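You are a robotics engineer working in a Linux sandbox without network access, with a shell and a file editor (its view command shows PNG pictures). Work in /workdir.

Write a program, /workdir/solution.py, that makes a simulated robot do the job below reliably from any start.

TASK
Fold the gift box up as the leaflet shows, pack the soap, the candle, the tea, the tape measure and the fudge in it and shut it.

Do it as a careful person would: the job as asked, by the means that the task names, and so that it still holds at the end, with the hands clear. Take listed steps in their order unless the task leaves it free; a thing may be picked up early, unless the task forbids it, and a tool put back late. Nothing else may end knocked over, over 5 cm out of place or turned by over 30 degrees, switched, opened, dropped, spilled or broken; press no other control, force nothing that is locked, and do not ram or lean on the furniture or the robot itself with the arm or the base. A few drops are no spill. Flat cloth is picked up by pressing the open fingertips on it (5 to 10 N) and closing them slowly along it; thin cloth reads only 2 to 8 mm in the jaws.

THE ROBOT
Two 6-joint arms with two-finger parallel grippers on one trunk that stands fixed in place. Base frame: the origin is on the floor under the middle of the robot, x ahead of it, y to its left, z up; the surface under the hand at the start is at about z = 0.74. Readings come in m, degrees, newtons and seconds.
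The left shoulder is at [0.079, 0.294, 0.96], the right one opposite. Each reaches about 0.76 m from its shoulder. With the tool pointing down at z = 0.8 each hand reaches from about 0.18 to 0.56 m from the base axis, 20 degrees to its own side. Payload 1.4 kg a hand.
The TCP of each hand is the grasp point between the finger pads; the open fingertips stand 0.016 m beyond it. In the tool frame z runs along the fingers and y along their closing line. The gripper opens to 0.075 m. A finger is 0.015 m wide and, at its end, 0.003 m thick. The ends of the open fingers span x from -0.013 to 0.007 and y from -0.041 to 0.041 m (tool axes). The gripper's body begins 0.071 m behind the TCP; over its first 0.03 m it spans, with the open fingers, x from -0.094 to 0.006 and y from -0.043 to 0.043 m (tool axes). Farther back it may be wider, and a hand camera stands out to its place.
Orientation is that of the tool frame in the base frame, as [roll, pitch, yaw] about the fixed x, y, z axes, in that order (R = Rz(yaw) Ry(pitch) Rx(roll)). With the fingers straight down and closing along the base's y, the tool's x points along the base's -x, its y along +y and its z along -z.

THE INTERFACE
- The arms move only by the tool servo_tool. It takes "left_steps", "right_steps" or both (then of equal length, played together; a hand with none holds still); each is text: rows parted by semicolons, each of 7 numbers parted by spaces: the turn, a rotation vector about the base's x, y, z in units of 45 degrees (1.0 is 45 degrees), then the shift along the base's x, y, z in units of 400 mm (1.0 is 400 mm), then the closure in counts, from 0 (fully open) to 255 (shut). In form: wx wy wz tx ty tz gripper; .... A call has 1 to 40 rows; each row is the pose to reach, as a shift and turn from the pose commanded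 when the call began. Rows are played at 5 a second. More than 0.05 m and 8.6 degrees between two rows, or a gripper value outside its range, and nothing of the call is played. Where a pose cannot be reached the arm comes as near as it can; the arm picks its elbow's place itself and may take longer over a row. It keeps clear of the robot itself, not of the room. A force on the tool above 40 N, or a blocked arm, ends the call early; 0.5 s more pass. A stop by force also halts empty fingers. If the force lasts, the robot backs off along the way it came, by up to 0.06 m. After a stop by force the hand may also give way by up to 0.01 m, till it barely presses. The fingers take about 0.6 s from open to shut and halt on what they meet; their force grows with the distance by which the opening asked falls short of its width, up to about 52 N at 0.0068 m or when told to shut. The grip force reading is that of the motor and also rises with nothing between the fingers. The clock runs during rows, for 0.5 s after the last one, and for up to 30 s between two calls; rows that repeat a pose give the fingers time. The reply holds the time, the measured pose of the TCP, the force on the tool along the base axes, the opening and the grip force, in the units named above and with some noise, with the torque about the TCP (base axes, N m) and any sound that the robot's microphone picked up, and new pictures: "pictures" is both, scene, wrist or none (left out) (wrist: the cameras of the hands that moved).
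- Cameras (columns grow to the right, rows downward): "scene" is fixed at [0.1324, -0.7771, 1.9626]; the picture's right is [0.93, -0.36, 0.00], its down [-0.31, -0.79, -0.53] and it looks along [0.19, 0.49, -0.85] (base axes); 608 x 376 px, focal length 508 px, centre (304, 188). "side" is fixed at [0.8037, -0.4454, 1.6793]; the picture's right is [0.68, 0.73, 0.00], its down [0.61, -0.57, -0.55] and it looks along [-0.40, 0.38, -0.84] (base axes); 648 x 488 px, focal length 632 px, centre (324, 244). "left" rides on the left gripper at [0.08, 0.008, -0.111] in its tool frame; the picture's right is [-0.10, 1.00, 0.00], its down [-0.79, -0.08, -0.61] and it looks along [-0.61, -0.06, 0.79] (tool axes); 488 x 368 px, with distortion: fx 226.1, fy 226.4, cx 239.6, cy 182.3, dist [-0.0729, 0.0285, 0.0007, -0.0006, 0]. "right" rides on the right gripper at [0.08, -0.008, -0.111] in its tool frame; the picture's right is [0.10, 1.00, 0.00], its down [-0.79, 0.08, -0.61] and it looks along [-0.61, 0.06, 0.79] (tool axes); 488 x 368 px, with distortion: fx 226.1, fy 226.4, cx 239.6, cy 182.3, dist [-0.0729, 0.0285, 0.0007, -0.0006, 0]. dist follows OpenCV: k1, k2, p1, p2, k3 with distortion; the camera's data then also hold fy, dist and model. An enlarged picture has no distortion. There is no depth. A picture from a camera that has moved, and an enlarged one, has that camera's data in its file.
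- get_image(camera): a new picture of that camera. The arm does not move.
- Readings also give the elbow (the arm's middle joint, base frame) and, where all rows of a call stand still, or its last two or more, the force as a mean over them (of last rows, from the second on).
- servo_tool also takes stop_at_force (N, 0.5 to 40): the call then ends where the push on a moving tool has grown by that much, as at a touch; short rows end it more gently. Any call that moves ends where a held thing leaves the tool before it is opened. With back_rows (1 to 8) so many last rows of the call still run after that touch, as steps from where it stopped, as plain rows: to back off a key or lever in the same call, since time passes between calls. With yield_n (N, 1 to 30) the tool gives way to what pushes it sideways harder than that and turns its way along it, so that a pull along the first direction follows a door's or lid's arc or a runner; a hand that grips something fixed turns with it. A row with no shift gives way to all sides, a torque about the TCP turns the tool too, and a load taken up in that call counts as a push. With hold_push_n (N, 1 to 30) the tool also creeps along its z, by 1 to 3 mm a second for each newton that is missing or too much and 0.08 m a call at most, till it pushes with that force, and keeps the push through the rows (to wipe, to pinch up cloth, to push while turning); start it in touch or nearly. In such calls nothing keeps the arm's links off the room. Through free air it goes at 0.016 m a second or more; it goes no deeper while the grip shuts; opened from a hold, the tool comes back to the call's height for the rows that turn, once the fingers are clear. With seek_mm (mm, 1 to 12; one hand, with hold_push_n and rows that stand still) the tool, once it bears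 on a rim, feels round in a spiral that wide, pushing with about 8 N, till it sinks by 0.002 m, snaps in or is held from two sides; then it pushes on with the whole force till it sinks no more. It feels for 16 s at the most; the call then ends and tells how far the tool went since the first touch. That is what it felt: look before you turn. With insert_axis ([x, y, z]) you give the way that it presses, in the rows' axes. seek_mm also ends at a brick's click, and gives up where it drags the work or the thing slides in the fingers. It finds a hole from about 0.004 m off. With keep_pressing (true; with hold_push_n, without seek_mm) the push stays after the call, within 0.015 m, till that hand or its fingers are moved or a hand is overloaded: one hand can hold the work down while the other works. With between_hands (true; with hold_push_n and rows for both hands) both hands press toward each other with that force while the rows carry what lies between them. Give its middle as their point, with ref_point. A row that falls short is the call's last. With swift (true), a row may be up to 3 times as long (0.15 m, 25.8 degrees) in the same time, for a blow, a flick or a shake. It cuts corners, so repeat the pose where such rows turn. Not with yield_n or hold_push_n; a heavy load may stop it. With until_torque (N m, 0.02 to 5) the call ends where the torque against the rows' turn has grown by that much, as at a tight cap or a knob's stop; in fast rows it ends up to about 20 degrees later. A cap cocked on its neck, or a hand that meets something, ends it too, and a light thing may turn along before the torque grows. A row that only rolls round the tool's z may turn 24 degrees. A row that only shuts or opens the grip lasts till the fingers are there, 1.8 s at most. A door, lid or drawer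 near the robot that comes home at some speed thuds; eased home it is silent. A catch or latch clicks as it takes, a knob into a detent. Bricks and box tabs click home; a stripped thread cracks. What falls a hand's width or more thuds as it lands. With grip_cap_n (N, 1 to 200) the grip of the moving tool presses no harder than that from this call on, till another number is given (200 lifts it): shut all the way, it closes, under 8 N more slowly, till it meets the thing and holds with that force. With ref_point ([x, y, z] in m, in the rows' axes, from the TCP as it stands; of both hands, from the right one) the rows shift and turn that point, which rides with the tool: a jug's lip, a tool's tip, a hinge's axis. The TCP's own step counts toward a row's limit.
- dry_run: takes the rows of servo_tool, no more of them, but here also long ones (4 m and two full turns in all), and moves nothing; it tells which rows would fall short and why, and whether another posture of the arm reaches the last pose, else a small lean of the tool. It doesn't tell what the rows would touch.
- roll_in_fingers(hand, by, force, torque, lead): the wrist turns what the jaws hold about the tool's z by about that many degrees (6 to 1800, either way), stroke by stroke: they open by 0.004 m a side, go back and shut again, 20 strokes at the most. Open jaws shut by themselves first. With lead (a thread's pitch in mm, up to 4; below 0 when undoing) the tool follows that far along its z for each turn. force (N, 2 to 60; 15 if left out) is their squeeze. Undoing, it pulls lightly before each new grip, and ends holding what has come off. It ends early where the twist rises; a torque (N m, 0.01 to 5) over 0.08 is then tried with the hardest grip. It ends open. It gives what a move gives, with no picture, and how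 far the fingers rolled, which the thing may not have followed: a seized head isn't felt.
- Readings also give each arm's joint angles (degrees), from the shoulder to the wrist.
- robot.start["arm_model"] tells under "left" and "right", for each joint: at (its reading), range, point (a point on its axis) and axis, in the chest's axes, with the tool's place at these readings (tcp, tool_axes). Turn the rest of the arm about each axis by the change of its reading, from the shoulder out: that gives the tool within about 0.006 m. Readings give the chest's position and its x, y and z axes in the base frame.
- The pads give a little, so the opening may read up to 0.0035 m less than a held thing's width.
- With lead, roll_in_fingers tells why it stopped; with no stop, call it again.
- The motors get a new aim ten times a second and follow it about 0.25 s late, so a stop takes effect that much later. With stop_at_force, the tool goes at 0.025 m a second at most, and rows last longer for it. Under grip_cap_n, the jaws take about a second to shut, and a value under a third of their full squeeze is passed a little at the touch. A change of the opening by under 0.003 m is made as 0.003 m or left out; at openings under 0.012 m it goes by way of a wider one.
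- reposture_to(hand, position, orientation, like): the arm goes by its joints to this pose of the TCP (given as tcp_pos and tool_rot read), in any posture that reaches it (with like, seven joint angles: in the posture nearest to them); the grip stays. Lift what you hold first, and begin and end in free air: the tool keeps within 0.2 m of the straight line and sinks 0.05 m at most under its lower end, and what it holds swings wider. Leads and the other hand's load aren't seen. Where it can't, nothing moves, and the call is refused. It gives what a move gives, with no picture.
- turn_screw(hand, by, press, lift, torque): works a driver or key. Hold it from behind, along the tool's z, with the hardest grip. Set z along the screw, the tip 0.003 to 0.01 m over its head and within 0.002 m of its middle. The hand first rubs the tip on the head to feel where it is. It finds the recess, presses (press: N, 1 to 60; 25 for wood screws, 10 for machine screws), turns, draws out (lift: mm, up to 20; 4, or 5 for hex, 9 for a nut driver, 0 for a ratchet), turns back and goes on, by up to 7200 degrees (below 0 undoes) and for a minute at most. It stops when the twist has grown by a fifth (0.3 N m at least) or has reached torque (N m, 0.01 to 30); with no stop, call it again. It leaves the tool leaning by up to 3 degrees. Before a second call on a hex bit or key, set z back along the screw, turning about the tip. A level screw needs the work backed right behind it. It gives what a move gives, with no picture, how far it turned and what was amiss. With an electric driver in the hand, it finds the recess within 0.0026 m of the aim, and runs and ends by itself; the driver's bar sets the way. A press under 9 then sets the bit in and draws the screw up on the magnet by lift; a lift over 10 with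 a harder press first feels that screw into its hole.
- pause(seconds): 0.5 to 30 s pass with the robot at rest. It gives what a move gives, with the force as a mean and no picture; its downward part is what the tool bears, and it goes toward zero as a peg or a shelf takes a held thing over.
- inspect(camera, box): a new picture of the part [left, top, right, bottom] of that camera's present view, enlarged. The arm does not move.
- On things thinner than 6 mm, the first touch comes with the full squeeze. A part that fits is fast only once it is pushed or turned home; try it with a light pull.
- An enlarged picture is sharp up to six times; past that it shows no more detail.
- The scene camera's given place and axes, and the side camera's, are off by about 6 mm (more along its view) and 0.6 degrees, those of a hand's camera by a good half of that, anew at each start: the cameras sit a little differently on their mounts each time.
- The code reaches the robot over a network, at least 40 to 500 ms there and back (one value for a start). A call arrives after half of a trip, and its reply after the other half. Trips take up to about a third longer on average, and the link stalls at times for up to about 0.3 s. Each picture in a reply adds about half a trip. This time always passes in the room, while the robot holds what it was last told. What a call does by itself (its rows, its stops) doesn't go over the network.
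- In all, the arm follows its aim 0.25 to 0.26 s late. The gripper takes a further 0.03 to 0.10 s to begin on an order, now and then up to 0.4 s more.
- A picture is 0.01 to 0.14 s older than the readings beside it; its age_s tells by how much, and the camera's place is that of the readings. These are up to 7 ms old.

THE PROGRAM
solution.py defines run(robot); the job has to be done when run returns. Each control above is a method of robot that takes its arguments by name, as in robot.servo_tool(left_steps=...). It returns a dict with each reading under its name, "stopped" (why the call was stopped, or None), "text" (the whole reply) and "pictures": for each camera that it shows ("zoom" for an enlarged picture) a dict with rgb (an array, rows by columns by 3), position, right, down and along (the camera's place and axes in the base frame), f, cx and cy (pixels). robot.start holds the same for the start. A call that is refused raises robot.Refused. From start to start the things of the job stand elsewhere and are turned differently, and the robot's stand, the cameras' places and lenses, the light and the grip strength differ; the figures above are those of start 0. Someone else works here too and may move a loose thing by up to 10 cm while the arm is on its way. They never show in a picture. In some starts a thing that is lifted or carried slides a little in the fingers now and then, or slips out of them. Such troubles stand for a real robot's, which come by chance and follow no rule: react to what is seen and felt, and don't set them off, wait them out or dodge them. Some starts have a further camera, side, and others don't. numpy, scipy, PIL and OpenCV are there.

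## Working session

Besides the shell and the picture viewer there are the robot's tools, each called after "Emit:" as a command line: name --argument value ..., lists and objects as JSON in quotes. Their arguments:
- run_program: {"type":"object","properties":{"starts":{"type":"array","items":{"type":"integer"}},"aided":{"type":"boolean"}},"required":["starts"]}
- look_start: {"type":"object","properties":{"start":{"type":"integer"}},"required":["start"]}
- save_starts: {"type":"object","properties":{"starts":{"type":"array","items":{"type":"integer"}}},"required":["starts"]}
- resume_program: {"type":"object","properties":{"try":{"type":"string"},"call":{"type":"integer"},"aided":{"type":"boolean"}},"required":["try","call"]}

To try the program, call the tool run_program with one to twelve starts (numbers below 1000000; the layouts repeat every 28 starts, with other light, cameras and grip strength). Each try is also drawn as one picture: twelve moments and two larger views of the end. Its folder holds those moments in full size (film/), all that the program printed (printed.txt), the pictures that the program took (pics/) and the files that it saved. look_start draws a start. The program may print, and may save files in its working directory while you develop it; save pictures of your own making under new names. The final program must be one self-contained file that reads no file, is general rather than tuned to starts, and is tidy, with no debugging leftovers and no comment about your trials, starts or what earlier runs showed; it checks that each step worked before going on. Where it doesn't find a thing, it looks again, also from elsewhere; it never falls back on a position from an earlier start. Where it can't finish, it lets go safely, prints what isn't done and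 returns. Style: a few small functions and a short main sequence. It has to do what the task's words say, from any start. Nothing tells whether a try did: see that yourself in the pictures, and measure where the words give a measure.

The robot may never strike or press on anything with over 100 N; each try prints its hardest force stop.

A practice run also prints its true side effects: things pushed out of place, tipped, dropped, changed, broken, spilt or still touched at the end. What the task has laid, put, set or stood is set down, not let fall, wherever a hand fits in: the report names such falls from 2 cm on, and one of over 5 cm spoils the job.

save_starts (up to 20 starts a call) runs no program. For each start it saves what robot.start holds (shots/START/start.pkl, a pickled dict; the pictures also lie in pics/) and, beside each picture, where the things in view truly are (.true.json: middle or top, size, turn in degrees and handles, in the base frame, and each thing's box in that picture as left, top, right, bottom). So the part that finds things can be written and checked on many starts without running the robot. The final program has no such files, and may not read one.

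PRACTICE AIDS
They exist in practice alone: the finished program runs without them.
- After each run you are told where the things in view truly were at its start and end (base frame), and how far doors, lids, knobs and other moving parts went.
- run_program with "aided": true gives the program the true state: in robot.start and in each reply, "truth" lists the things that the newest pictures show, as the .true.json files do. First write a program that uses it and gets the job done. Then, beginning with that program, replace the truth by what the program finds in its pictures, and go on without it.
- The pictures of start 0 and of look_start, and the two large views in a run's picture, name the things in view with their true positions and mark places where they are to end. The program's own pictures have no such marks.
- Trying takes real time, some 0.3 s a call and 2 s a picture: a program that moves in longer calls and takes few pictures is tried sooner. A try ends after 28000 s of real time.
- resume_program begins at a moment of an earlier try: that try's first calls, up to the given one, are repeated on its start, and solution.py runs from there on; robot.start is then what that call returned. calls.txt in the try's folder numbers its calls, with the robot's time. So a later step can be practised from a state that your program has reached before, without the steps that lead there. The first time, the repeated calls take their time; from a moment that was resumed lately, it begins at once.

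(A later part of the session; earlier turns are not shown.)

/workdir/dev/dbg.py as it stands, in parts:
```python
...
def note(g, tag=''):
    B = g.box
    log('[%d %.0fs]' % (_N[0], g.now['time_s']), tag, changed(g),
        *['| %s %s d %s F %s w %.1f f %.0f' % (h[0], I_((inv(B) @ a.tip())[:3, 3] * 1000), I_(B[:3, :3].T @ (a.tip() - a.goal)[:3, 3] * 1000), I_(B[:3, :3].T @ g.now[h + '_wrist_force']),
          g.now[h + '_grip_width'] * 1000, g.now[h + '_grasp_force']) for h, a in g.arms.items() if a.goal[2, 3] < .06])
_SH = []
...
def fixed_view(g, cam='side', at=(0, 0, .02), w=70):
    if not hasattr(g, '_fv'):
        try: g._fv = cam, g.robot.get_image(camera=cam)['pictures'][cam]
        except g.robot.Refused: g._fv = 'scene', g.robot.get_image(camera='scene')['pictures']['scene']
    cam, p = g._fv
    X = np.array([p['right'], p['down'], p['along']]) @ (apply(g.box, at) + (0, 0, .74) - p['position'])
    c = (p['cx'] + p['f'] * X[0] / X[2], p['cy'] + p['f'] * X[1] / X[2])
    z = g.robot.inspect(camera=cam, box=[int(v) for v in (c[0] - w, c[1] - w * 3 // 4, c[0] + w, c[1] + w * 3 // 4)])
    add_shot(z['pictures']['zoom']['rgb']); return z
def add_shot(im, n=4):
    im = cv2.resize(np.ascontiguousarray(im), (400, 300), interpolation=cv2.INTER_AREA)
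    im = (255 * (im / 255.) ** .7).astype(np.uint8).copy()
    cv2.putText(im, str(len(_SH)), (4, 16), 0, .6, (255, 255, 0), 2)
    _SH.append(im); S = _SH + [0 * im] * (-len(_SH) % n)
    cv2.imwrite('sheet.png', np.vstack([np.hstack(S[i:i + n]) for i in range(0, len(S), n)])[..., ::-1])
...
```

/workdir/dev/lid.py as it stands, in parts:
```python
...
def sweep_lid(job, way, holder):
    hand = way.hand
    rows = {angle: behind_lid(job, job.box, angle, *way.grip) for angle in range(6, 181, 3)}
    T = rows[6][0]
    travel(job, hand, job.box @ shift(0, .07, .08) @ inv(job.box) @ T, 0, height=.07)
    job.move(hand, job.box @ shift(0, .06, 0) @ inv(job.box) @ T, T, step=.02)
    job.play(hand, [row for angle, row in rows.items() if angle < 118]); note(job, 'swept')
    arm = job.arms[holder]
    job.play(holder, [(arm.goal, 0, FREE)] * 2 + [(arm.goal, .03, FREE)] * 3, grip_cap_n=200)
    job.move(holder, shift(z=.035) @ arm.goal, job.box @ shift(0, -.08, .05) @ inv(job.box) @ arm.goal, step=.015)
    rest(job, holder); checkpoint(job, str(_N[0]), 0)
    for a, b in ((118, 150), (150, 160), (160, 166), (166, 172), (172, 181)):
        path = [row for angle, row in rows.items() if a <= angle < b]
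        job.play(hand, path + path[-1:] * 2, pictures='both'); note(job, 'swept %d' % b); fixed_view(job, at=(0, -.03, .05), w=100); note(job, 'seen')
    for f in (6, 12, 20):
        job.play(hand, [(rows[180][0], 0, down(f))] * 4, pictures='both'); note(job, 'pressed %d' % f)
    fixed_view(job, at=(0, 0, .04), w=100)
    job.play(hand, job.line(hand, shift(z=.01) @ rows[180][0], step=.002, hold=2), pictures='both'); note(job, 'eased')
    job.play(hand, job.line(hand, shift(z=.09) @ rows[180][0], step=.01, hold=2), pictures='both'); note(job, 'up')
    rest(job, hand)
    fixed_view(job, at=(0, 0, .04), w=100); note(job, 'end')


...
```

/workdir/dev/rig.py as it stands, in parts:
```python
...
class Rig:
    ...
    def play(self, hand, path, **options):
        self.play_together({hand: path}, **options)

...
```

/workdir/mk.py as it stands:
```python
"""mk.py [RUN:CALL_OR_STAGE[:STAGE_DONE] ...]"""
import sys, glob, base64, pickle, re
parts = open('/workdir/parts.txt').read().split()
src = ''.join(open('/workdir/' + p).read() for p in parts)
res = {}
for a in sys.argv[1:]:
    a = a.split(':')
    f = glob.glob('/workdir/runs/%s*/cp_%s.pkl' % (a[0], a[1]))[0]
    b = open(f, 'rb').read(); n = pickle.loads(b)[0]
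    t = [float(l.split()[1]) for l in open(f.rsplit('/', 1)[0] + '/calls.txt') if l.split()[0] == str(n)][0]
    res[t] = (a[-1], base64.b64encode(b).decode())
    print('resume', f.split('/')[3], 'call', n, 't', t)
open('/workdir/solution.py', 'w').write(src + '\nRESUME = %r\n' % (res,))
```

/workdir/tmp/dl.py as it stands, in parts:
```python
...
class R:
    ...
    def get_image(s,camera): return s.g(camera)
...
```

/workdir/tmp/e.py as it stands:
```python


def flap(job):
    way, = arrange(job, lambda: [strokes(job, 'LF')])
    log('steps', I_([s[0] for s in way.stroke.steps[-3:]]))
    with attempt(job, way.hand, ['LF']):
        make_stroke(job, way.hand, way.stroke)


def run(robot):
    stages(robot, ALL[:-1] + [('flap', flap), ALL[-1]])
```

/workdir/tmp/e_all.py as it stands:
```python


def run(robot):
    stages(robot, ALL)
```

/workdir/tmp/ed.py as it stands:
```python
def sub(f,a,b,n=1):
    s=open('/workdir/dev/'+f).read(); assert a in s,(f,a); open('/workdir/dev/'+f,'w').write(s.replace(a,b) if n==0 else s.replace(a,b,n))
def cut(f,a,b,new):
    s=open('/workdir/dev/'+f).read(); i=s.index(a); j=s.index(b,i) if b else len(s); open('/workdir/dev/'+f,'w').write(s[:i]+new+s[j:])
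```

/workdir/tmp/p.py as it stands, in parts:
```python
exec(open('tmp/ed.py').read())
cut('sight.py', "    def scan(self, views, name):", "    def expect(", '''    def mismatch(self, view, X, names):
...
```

View /workdir/tmp/m.png

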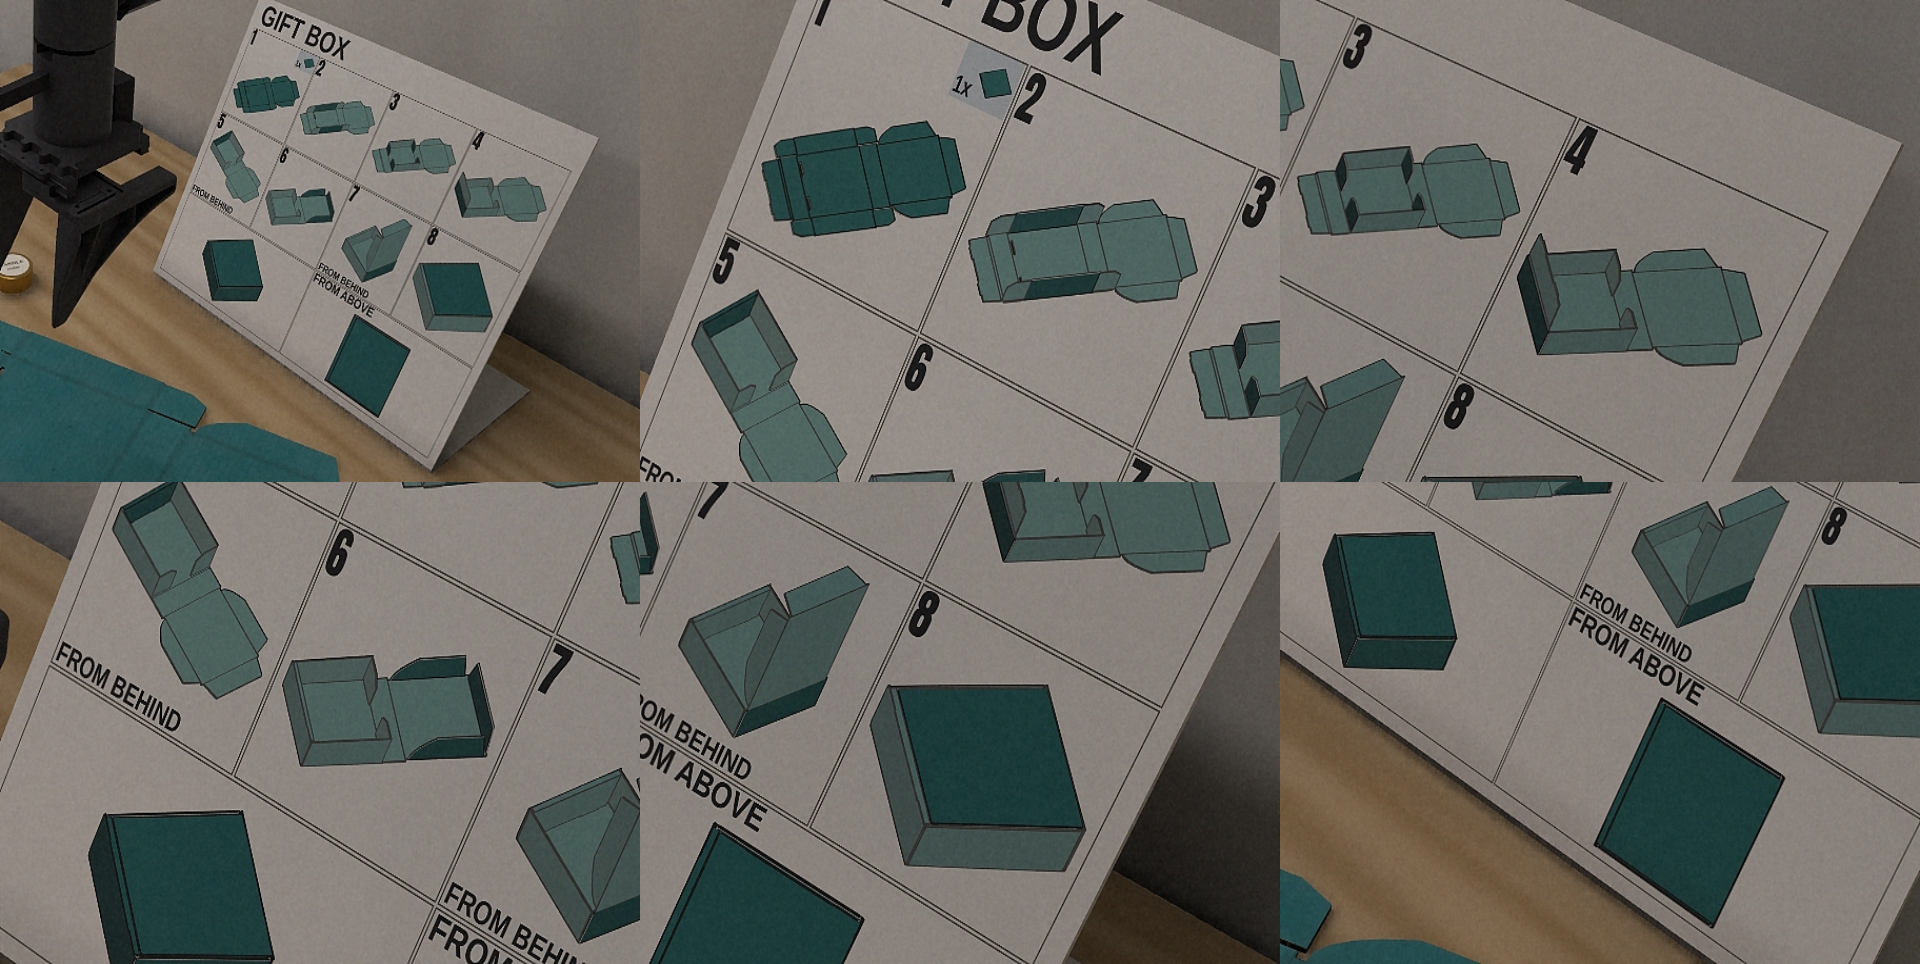

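```bash
cd /workdir; cp tmp/e_all.py tmp/e.py; python3 - <<'E'
exec(open('tmp/ed.py').read())
sub('lid.py', "job.play(hand, path + path[-1:] * 2, pictures='both'); note(job, 'swept %d' % b); fixed_view(job, at=(0, -.03, .05), w=100); note(job, 'seen')", "job.play(hand, path + path[-1:] * 2); fixed_view(job, at=(0, -.03, .05), w=100); note(job, 'swept %d' % b)")
sub('dbg.py', "    add_shot(z['pictures']['zoom']['rgb']); return z", "    add_shot(z['pictures']['zoom']['rgb']); g.now = dict(g.now, truth=z.get('truth', []) + g.robot.get_image(camera='scene').get('truth', [])); return z")
sub('dbg.py', "if a.goal[2, 3] < .06])", "if a.goal[2, 3] < .1])")
E
python3 mk.py 084_start2:pack
```

```text
resume 084_start2 call 743 t 1769.4
```

Emit:
resume_program --try "084_start2" --call 743 --aided true

```text
start 2: the program ran to its end; ended at 1849 s after 44 calls; force stops 0; side effects: none; picture: runs/086_start2/film.png
truly, at the start (base frame, m): gift box middle [0.548, 0.108, 0.741], turned 154.0 degrees; soap middle [0.561, 0.434, 0.75], turned -79.0 degrees; gift box inside top [0.547, 0.107, 0.743], turned 154.0 degrees; candle middle [0.529, 0.333, 0.75], turned -179.0 degrees; tea middle [0.461, 0.45, 0.75], turned 66.0 degrees; tape measure middle [0.502, -0.271, 0.749], turned -123.0 degrees; fudge middle [0.723, -0.326, 0.75], turned 108.0 degrees; gift box lid flap middle [0.402, -0.192, 0.741], turned to 0.0 degrees (shut 90.0, open 0.0); gift box right front ear middle [0.5, 0.262, 0.741], turned to -0.0 degrees (shut 90.0, open 0.0); gift box lid middle [0.448, -0.096, 0.741], turned to 0.0 degrees (shut 90.0, open 0.0)
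truly, at the end (base frame, m): gift box middle [0.447, 0.084, 0.741], turned -164.0 degrees; soap middle [0.499, 0.078, 0.753], turned -74.0 degrees; gift box inside top [0.447, 0.083, 0.743], turned -164.0 degrees; candle middle [0.452, 0.036, 0.753], turned -90.0 degrees; tea middle [0.474, 0.134, 0.753], turned 16.0 degrees; tape measure middle [0.402, 0.065, 0.752], turned -73.0 degrees; fudge middle [0.398, 0.124, 0.753], turned -165.0 degrees
truly, parts that move: gift box lid flap turns from 90 (shut) to 0 (open) degrees: 0 at the start, 0 to 92.9 on the way, 91.2 at the end; gift box right front ear turns from 90 (shut) to 0 (open) degrees: -0 at the start, -0 to -0 on the way, -0 at the end; gift box lid turns from 90 (shut) to 0 (open) degrees: 0 at the start, -1.6 to 75.9 on the way, 62.3 at the end; gift box left side turns from 90 (shut) to 0 (open) degrees: 89.2 at the start, 89.2 to 89.3 on the way, 89.2 at the end; gift box left back ear turns from 90 (shut) to 0 (open) degrees: 92.6 at the start, 92.6 to 92.6 on the way, 92.6 at the end; gift box wall top turns from 90 (shut) to 0 (open) degrees: 90.3 at the start, 89 to 90.3 on the way, 90 at the end; gift box inner wall turns from 90 (shut) to 0 (open) degrees: 88.9 at the start, 88.9 to 90.4 on the way, 89.2 at the end; gift box front wall turns from 90 (shut) to 0 (open) degrees: 89.4 at the start, 89.4 to 90.5 on the way, 89.4 at the end
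```

```bash
cd /workdir; cut -c1-220 runs/086_start2/out.txt
```

```text
lift (0, -30) 63 sweep (270, 15)
[747 1779s] holds wall FW=89.5 IW=90.4 LBE=92.6 LS=89.2 RBE=91.4 RS=89.2 WT=90.2 | l 1,-88,25 d 1,0,-2 F -0,-1,9 w 8.9 f 36
[751 1793s] lifted LF=92.5 LID=14.1 LLW=89.8 RLW=91.0 | l 1,-88,25 d 1,0,-2 F -0,0,10 w 8.9 f 36
[755 1797s 0.4] look moved 2,1,-1 fits 302/4 err -0,-0,-0.4 FW=89.7(-3.3) LID=-1.6(+2.2) LLW=89.8(-3.6)
[758 1813s] swept FW=90.5 LF=91.6 LID=23.2 | l 2,-91,25 d 2,-2,-2 F 0,-0,11 w 8.9 f 35
[765 1824s] swept 150 FW=89.4 LID=58.8 WT=89.0
[768 1826s] swept 160 LID=70.3 | r 1,-23,94 d 1,-4,-4 F 1,1,1 w 0.0 f 35
[771 1828s] swept 166 LID=75.8 | r 2,-24,82 d 2,-3,-3 F -1,-1,7 w 0.0 f 35
[774 1830s] swept 172  | r 1,-24,81 d 1,-0,10 F 2,1,8 w 0.0 f 36
[777 1832s] swept 181  | r -4,-28,80 d -4,5,28 F 6,3,12 w 0.0 f 36
[778 1833s] pressed 6  | r -4,-29,81 d -4,5,29 F 5,3,16 w 0.0 f 36
[779 1835s] pressed 12  | r -5,-30,82 d -5,4,30 F 6,4,20 w 0.0 f 35
[780 1836s] pressed 20 IW=89.6 | r -7,-30,84 d -7,4,32 F 6,3,26 w 0.0 f 36
[783 1839s] eased WT=90.0 | r -4,-28,81 d -4,5,19 F 2,3,2 w 0.0 f 36
[784 1842s] up LID=62.3
[787 1848s] end 
CHECKPOINT shut 787
```

```bash
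cd /workdir; cat parts.txt; wc -l dev/*.py; ls runs | tail -8; cat dev/lid.py
```

```text
dev/kin.py dev/rig.py dev/box.py dev/things.py dev/view.py dev/sight.py dev/find.py dev/plan.py dev/look.py dev/slide.py dev/fold.py dev/tray.py dev/pack.py dev/lid.py dev/job.py dev/dbg.py tmp/e.py
    19 dev/aid.py
    52 dev/box.py
   137 dev/dbg.py
    34 dev/fake.py
   101 dev/find.py
   143 dev/fold.py
    12 dev/job.py
   149 dev/kin.py
    97 dev/lid.py
   146 dev/look.py
    77 dev/model0.py
   175 dev/pack.py
   238 dev/plan.py
   179 dev/rig.py
    54 dev/rig0.py
   228 dev/sight.py
   125 dev/slide.py
    29 dev/things.py
   215 dev/tray.py
    63 dev/view.py
  2273 total
084_start33
084_start4
084_start6
084_start7
084_start8
084_start9
085_start2
086_start2


# ---------------------------------------------------------------- shutting the lid


def swung(job, angle):
    """The panels' frames with the lid swung up so far from the table, 180 being shut."""
    back = np.interp(angle, (0, 40, 95, 130, 171, 180), (0, 27, 62, 79, 81, 90))
    return folded({**job.angles, 'BW': back, 'LID': angle - back})


def wall_holds(job):
    ways = []
    for yaw, slant in itertools.product((0, 180), (-24, -12, 0, 12, 24)):
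        T = shift(0, WALL, .027) @ spin('y', slant) @ spin('z', yaw) @ DOWN
        ways.append(Way(job.front, np.array([T, shift(z=.055) @ T]), .04, abs(slant) * .1, [(0, WALL, 0)], [8]))
    return ways


def flap_hold(job, angle, yaw, slant):
    return swung(job, angle)['LF'] @ shift(y=.017) @ spin('x', 90) @ spin('z', yaw) @ spin('y', slant)


def flap_lifts(job):
    ways = []
    for yaw, slant, top in itertools.product((0, 180), (-30, -15, 0, 15), (63, 54, 45)):
        T = np.array([flap_hold(job, angle, yaw, slant) for angle in (0, top / 2, top)])
        ways.append(Way(OTHER[job.front], np.r_[T, T[:2] @ shift(z=-.05)], .04, abs(slant) * .1 + (63 - top) * .3, grip=(yaw, slant), top=top))
    return ways


def behind_lid(job, B, angle, yaw, slant):
    """The shut fingers on the lid's outside. They slide toward its crease as it comes over, which keeps the box from tipping."""
    L = B @ swung(job, angle)['LID']
    along, lean = np.interp(angle, (0, 115, 165), (.148, .15, .125)), np.interp(angle, (30, 90, 160), (42, 30, 15))
    tip = apply(L, (0, along, -CARD / 2 - .003 * np.cos(np.radians(min(90, angle / 2)))))
    R = (B @ spin('x', -lean) @ spin('y', slant) @ spin('z', yaw) @ DOWN)[:3, :3]
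    return pose(tip, R), 0, np.r_[CREASE / along * np.clip(angle / 150, 0, 1) * L[:3, 2], 0, 0, 0]


def lid_sweeps(job):
    ways = []
    for yaw, slant in itertools.product((0, 90, 180, 270), (-30, -15, 0, 15, 30)):
        T = np.array([behind_lid(job, np.eye(4), angle, yaw, slant)[0] for angle in (180, 6, 45, 90, 135)])
        ways.append(Way(OTHER[job.front], np.r_[T, T[:2] @ shift(z=-.06)], 0, abs(slant) * .05, forces=[12], grip=(yaw, slant)))
    return ways


def hold_wall(job, way):
    T, above = way.poses(job.box)
    travel(job, way.hand, above, way.width)
    job.move(way.hand, T, step=.012)
    job.grip(way.hand, 0, 5, grip_cap_n=40)
    job.play(way.hand, [(T, 0, down(force)) for force in (2, 4, 6, 6)])
    note(job, 'holds wall')


def lift_lid(job, way):
    T = np.array([job.box @ flap_hold(job, angle, *way.grip) for angle in np.arange(0, way.top + 1, 3)])
    travel(job, way.hand, T[0] @ shift(z=-.055), .04)
    job.move(way.hand, T[0], step=.012)
    job.grip(way.hand, 0, 5, grip_cap_n=20)
    job.play(way.hand, [(P, 0, FREE) for P in T] + [(T[-1], 0, FREE)] * 3); note(job, 'lifted')
    job.play(way.hand, [(P, 0, FREE) for P in T[:int(.35 * len(T)):-2]])
    back_off(job, way.hand, .05, .055)


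def sweep_lid(job, way, holder):
    hand = way.hand
    rows = {angle: behind_lid(job, job.box, angle, *way.grip) for angle in range(6, 181, 3)}
    T = rows[6][0]
    travel(job, hand, job.box @ shift(0, .07, .08) @ inv(job.box) @ T, 0, height=.07)
    job.move(hand, job.box @ shift(0, .06, 0) @ inv(job.box) @ T, T, step=.02)
    job.play(hand, [row for angle, row in rows.items() if angle < 118]); note(job, 'swept')
    arm = job.arms[holder]
    job.play(holder, [(arm.goal, 0, FREE)] * 2 + [(arm.goal, .03, FREE)] * 3, grip_cap_n=200)
    job.move(holder, shift(z=.035) @ arm.goal, job.box @ shift(0, -.08, .05) @ inv(job.box) @ arm.goal, step=.015)
    rest(job, holder); checkpoint(job, str(_N[0]), 0)
    for a, b in ((118, 150), (150, 160), (160, 166), (166, 172), (172, 181)):
        path = [row for angle, row in rows.items() if a <= angle < b]
        job.play(hand, path + path[-1:] * 2); fixed_view(job, at=(0, -.03, .05), w=100); note(job, 'swept %d' % b)
    for f in (6, 12, 20):
        job.play(hand, [(rows[180][0], 0, down(f))] * 4, pictures='both'); note(job, 'pressed %d' % f)
    fixed_view(job, at=(0, 0, .04), w=100)
    job.play(hand, job.line(hand, shift(z=.01) @ rows[180][0], step=.002, hold=2), pictures='both'); note(job, 'eased')
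    job.play(hand, job.line(hand, shift(z=.09) @ rows[180][0], step=.01, hold=2), pictures='both'); note(job, 'up')
    rest(job, hand)
    fixed_view(job, at=(0, 0, .04), w=100); note(job, 'end')


def shut_lid(job):
    hold, lift, sweep = arrange(job, lambda: [wall_holds(job), flap_lifts(job), lid_sweeps(job)])
    log('lift', lift.grip, lift.top, 'sweep', sweep.grip)
    hold_wall(job, hold)
    lift_lid(job, lift)
    look_at_box(job, lift.hand, {'BW': 20, 'LID': 0})
    sweep_lid(job, sweep, hold.hand)
```

```bash
cd /workdir; cat dev/rig.py dev/box.py
```

```text
# ---------------------------------------------------------------- moving the soft arms

STIFFNESS = np.array([80., 80, 80, 10, 10, 10])
PLAY = np.radians([.15, .06, 0, .05, .11, .15])
SAG = np.radians([0, .06, .05, .7, 1., 0])
DROOP = np.radians([0, .1, .25, 0, 0, 0])
FREE = np.zeros(6)
WIDE = .075


class Trouble(Exception):
    """A step did not go as it should."""


class Slipped(Trouble):
    """What lay between the jaws has left them."""


def down(force):
    return np.array([0, 0, -force, 0, 0, 0.])


def wrench(T, *forces):
    """Forces, as pairs of point and force, summed up about the fingertips."""
    return sum(np.r_[f, np.cross(p - T[:3, 3], f)] for p, f in forces)


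def giving(hand, q, push):
    """How far the joints give under a push, and what part that is of the most that the robot lets them trail."""
    J = jacobian(hand, q)
    give = push @ J / STIFFNESS
    lag = (J @ give[..., None])[..., 0]
    return give, np.maximum(norm(lag[..., :3]) / .108, norm(lag[..., 3:]) / .31)


class Arm:
    """One arm. Poses are those of the fingertips, in a frame whose z = 0 is the table top."""

    def __init__(self, hand, reading):
        self.hand, self.width = hand, WIDE
        self.stand, self.offset = shift(z=-.74), np.zeros(6)
        self.q = joints(hand, reading)
        self.restart()

    def restart(self):
        self.aim, self.sent = self.q.copy(), fk(self.hand, self.q)
        self.way = self.lead = self.push = self.trim = FREE
        self.goal = self.tip()

    def place(self, q):
        return self.stand @ fk(self.hand, q + self.offset) @ TIP

    def solve(self, T):
        return ik(self.hand, inv(self.stand) @ T @ inv(TIP)) - self.offset

    def correct(self, stand, offset):
        q, self.stand, self.offset = self.solve(self.goal), stand, offset
        self.goal = self.place(q)

    def bent(self):
        return self.q - PLAY * self.way + SAG * (gravity_torque(self.hand, self.q) - self.push @ jacobian(self.hand, self.q))

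    def pressing(self, T, push):
        """Pushes that build up to the one given: the fingertips first sink straight in, so that they do not skid."""
        J = jacobian(self.hand, self.solve(T))
        sinking = np.linalg.solve(J / STIFFNESS @ J.T + 1e-7 * np.eye(6), down(.007))
        return [sinking / 2, sinking, *np.linspace(sinking, push, 5), push]

    def tip(self):
        return self.place(self.bent())

    def command(self, T, push):
        """The pose to ask for, so that the joints, which trail and give, get to T and push so hard there."""
        q = self.solve(T)
        weight = gravity_torque(self.hand, q)
        q = q - SAG * weight + self.trim
        moves = abs(q - self.aim) > .001
        friction = np.radians([.26, .15 + .13 * abs(weight[1]), .95, .75, .62, .48])
        self.way = np.where(moves, np.sign(q - self.aim), self.way)
        self.lead = self.lead + np.clip(self.way - self.lead, *(np.array([-1, 1]) * (.7 if push.any() else 2)))
        self.aim, self.goal, self.push = np.where(moves, q, self.aim), T, push
        give, strain = giving(self.hand, self.aim, push)
        return fk(self.hand, np.clip(self.aim + self.lead * (friction + PLAY) - DROOP + give / max(1, strain), *LIMITS))

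    def row(self, T, width):
        step = np.r_[rotvec(T[:3, :3] @ self.sent[:3, :3].T) / (np.pi / 4), (T - self.sent)[:3, 3] / .4]
        return ' '.join('%.5f' % v for v in step) + ' %d' % round(255 * np.clip(1 - width / WIDE, 0, 1))


class Rig:
    def __init__(self, robot):
        self.robot, self.now = robot, robot.start
        self.arms = {hand: Arm(hand, self.now) for hand in SIDE}

    def take(self, reading):
        self.now = reading
        for hand, arm in self.arms.items():
            arm.q = joints(hand, reading)

    def wait(self, seconds):
        self.take(self.robot.pause(seconds=seconds))

    def opening(self, hand):
        return self.now[hand + '_grip_width']

    def force(self, hand):
        return np.array(self.now[hand + '_wrist_force'])

    def play(self, hand, path, **options):
        self.play_together({hand: path}, **options)

    def play_together(self, paths, **options):
        """One row for each (pose, opening, push) of the paths; rows that are too long are split."""
        arms = [self.arms[hand] for hand in paths]
        rows, last = [], [arm.sent for arm in arms]
        for steps in zip(*paths.values()):
            asked = [arm.command(T, push) for arm, (T, _, push) in zip(arms, steps)]
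            n = 1 + int(np.max([apart(A, B) / (.048, .145) for A, B in zip(last, asked)]))
            rows += [[(between(A, B, (k + 1) / n), step[1]) for A, B, step in zip(last, asked, steps)] for k in range(n)]
            last = asked
        for k in range(0, len(rows), 40):
            self.send(dict(zip(arms, zip(*rows[k:k + 40]))), options if k + 40 >= len(rows) else {})

    def send(self, rows, options):
        steps = {arm.hand + '_steps': '; '.join(arm.row(*row) for row in rows[arm]) for arm in rows}
        self.take(self.robot.servo_tool(**steps, **options))
        short = re.search(r'as far as the arm can: row (\d+)', self.now['text'])
        for arm, own in rows.items():
            arm.sent, arm.width = own[int(short[1]) - 1 if short else -1]
        if 'now the measured one' in self.now['text']:
            for arm in self.arms.values():
                arm.restart()
        if self.now['stopped'] or short and int(short[1]) < len(own):
            raise (Slipped if 'left the tool' in self.now['text'] else Trouble)(self.now['stopped'] or 'a move fell short')

    def line(self, hand, *stops, step=.03, width=None, push=FREE, hold=0):
        """The path that leads straight from one pose to the next."""
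        arm, path = self.arms[hand], []
        for A, B in zip((arm.goal,) + stops, stops):
            n = 1 + int((apart(A, B) / (step, min(.12, step * 12))).max())
            path += [(between(A, B, (k + 1) / n), arm.width if width is None else width, push) for k in range(n)]
        return path + path[-1:] * hold

    def move(self, hand, *stops, **how):
        self.play(hand, self.line(hand, *stops, **how))

    def settle(self, hand):
        """In free air, take out what the joints still lack of the goal."""
        arm = self.arms[hand]
        for _ in range(2):
            if (apart(arm.tip(), arm.goal) < (.0012, .012)).all():
                break
            lack = arm.solve(arm.goal) - arm.bent()
            arm.trim = arm.trim + np.where(abs(lack) > .0015, np.clip(lack, -.02, .02), 0)
            self.play(hand, [(arm.goal, arm.width, FREE)] * 2)

    def press(self, hand, T, push):
        """Set the fingertips down from just above a pose, and push there."""
        arm = self.arms[hand]
        self.play(hand, self.line(hand, T, step=.004) + [(T, arm.width, p) for p in arm.pressing(T, push)])

    def plant(self, hand, T, push):
        """Press on a spot. If the fingertips come down beside it, lift them and allow for that."""
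        arm = self.arms[hand]
        self.press(hand, T, push)
        for _ in range(2):
            miss = (T - arm.tip())[:2, 3]
            if norm(miss) > .0045:
                log('  skid', I_(miss * 1000))
                self.play(hand, [(T, arm.width, p) for p in arm.pressing(T, push)[::-2]] + [(shift(z=.009) @ T, arm.width, FREE)])
                arm.trim = arm.trim + arm.solve(shift(*.8 * miss) @ T) - arm.solve(T)
                self.grip(hand, arm.width, 2)
                self.press(hand, T, push)

    def grip(self, hand, width, rows=3, **options):
        arm = self.arms[hand]
        self.play(hand, [(arm.goal, width, arm.push)] * rows, **options)


# ---------------------------------------------------------------- the box


def mirrored(points):
    return [(-x, y) for x, y in points[::-1]]


def both(*points):
    return list(points) + mirrored(points)


# The flat blank in mm, x to the box's right and y toward the lid: parent, hinge, outward heading, outline.
PANELS = {
    'base': (None, (0, 0), 90, both((86.5, -91.7), (86.5, 91.6))),
    'FW': ('base', (0, -91.7), -90, both((88, -140.5), (88, -91.7))),
    'WT': ('FW', (0, -140.5), -90, both((85, -147.4), (87, -140.5))),
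    'IW': ('WT', (0, -147.4), -90, both((32, -196), (33, -199), (64, -199), (65, -196), (81, -196), (84.5, -147.4))),
    'BW': ('base', (0, 91.6), 90, both((88, 91.6), (88, 140.7))),
    'LID': ('BW', (0, 140.7), 90, both((82, 140.7), (82, 313.6))),
    'LF': ('LID', (0, 313.6), 90, both((78, 313.6), (66, 354))),
    'RS': ('base', (86.5, 0), 0, [(86.5, -90), (135.6, -90), (135.6, 90), (86.5, 90)]),
    'RFE': ('RS', (112, -88), -90, [(90, -150), (124, -150), (134, -130), (134, -88), (90, -88)]),
    'RBE': ('RS', (112, 88), 90, [(90, 88), (134, 88), (134, 125), (124, 146), (90, 146)]),
    'RLW': ('LID', (82, 242), 0, [(82, 147), (96, 152), (110, 168), (122, 192), (122, 292), (82, 308)]),
}
PANELS.update({'L' + name[1:]: (parent.replace('RS', 'LS'), (-x, y), 180 - way, mirrored(shape))
               for name, (parent, (x, y), way, shape) in PANELS.items() if name[0] == 'R'})
CARD = .003
HINGES = {name: planar(x / 1000, y / 1000, way - 90) @ shift(z=CARD / 2) for name, (_, (x, y), way, _) in PANELS.items()}
SHAPES = {name: apply(inv(HINGES[name]), vec(*np.transpose(p[3]) / 1000, CARD / 2)) for name, p in PANELS.items()}
WIDTH = dict({name: shape[:, 1].max() for name, shape in SHAPES.items()}, IW=.0486)
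BALANCE = (0, .062, 0)
CREASE = .29


def folded(angles):
    """Each panel's frame in the box's: on its crease, x along that, y out along the panel, z to its inside."""
    out = {'base': HINGES['base']}
    for name, (parent, *_) in list(PANELS.items())[1:]:
        out[name] = out[parent] @ inv(HINGES[parent]) @ HINGES[name] @ spin('x', angles[name])
    return out


def along_edges(shape, step):
    return np.vstack([np.linspace(a, b, 1 + int(norm(b - a) / step), endpoint=False) for a, b in zip(shape, np.roll(shape, -1, 0))])


def rim(angles, step=.02, without=()):
    """Points along the edges of all panels."""
    return np.vstack([apply(T, along_edges(SHAPES[name], step)) for name, T in folded(angles).items() if name not in without])
```

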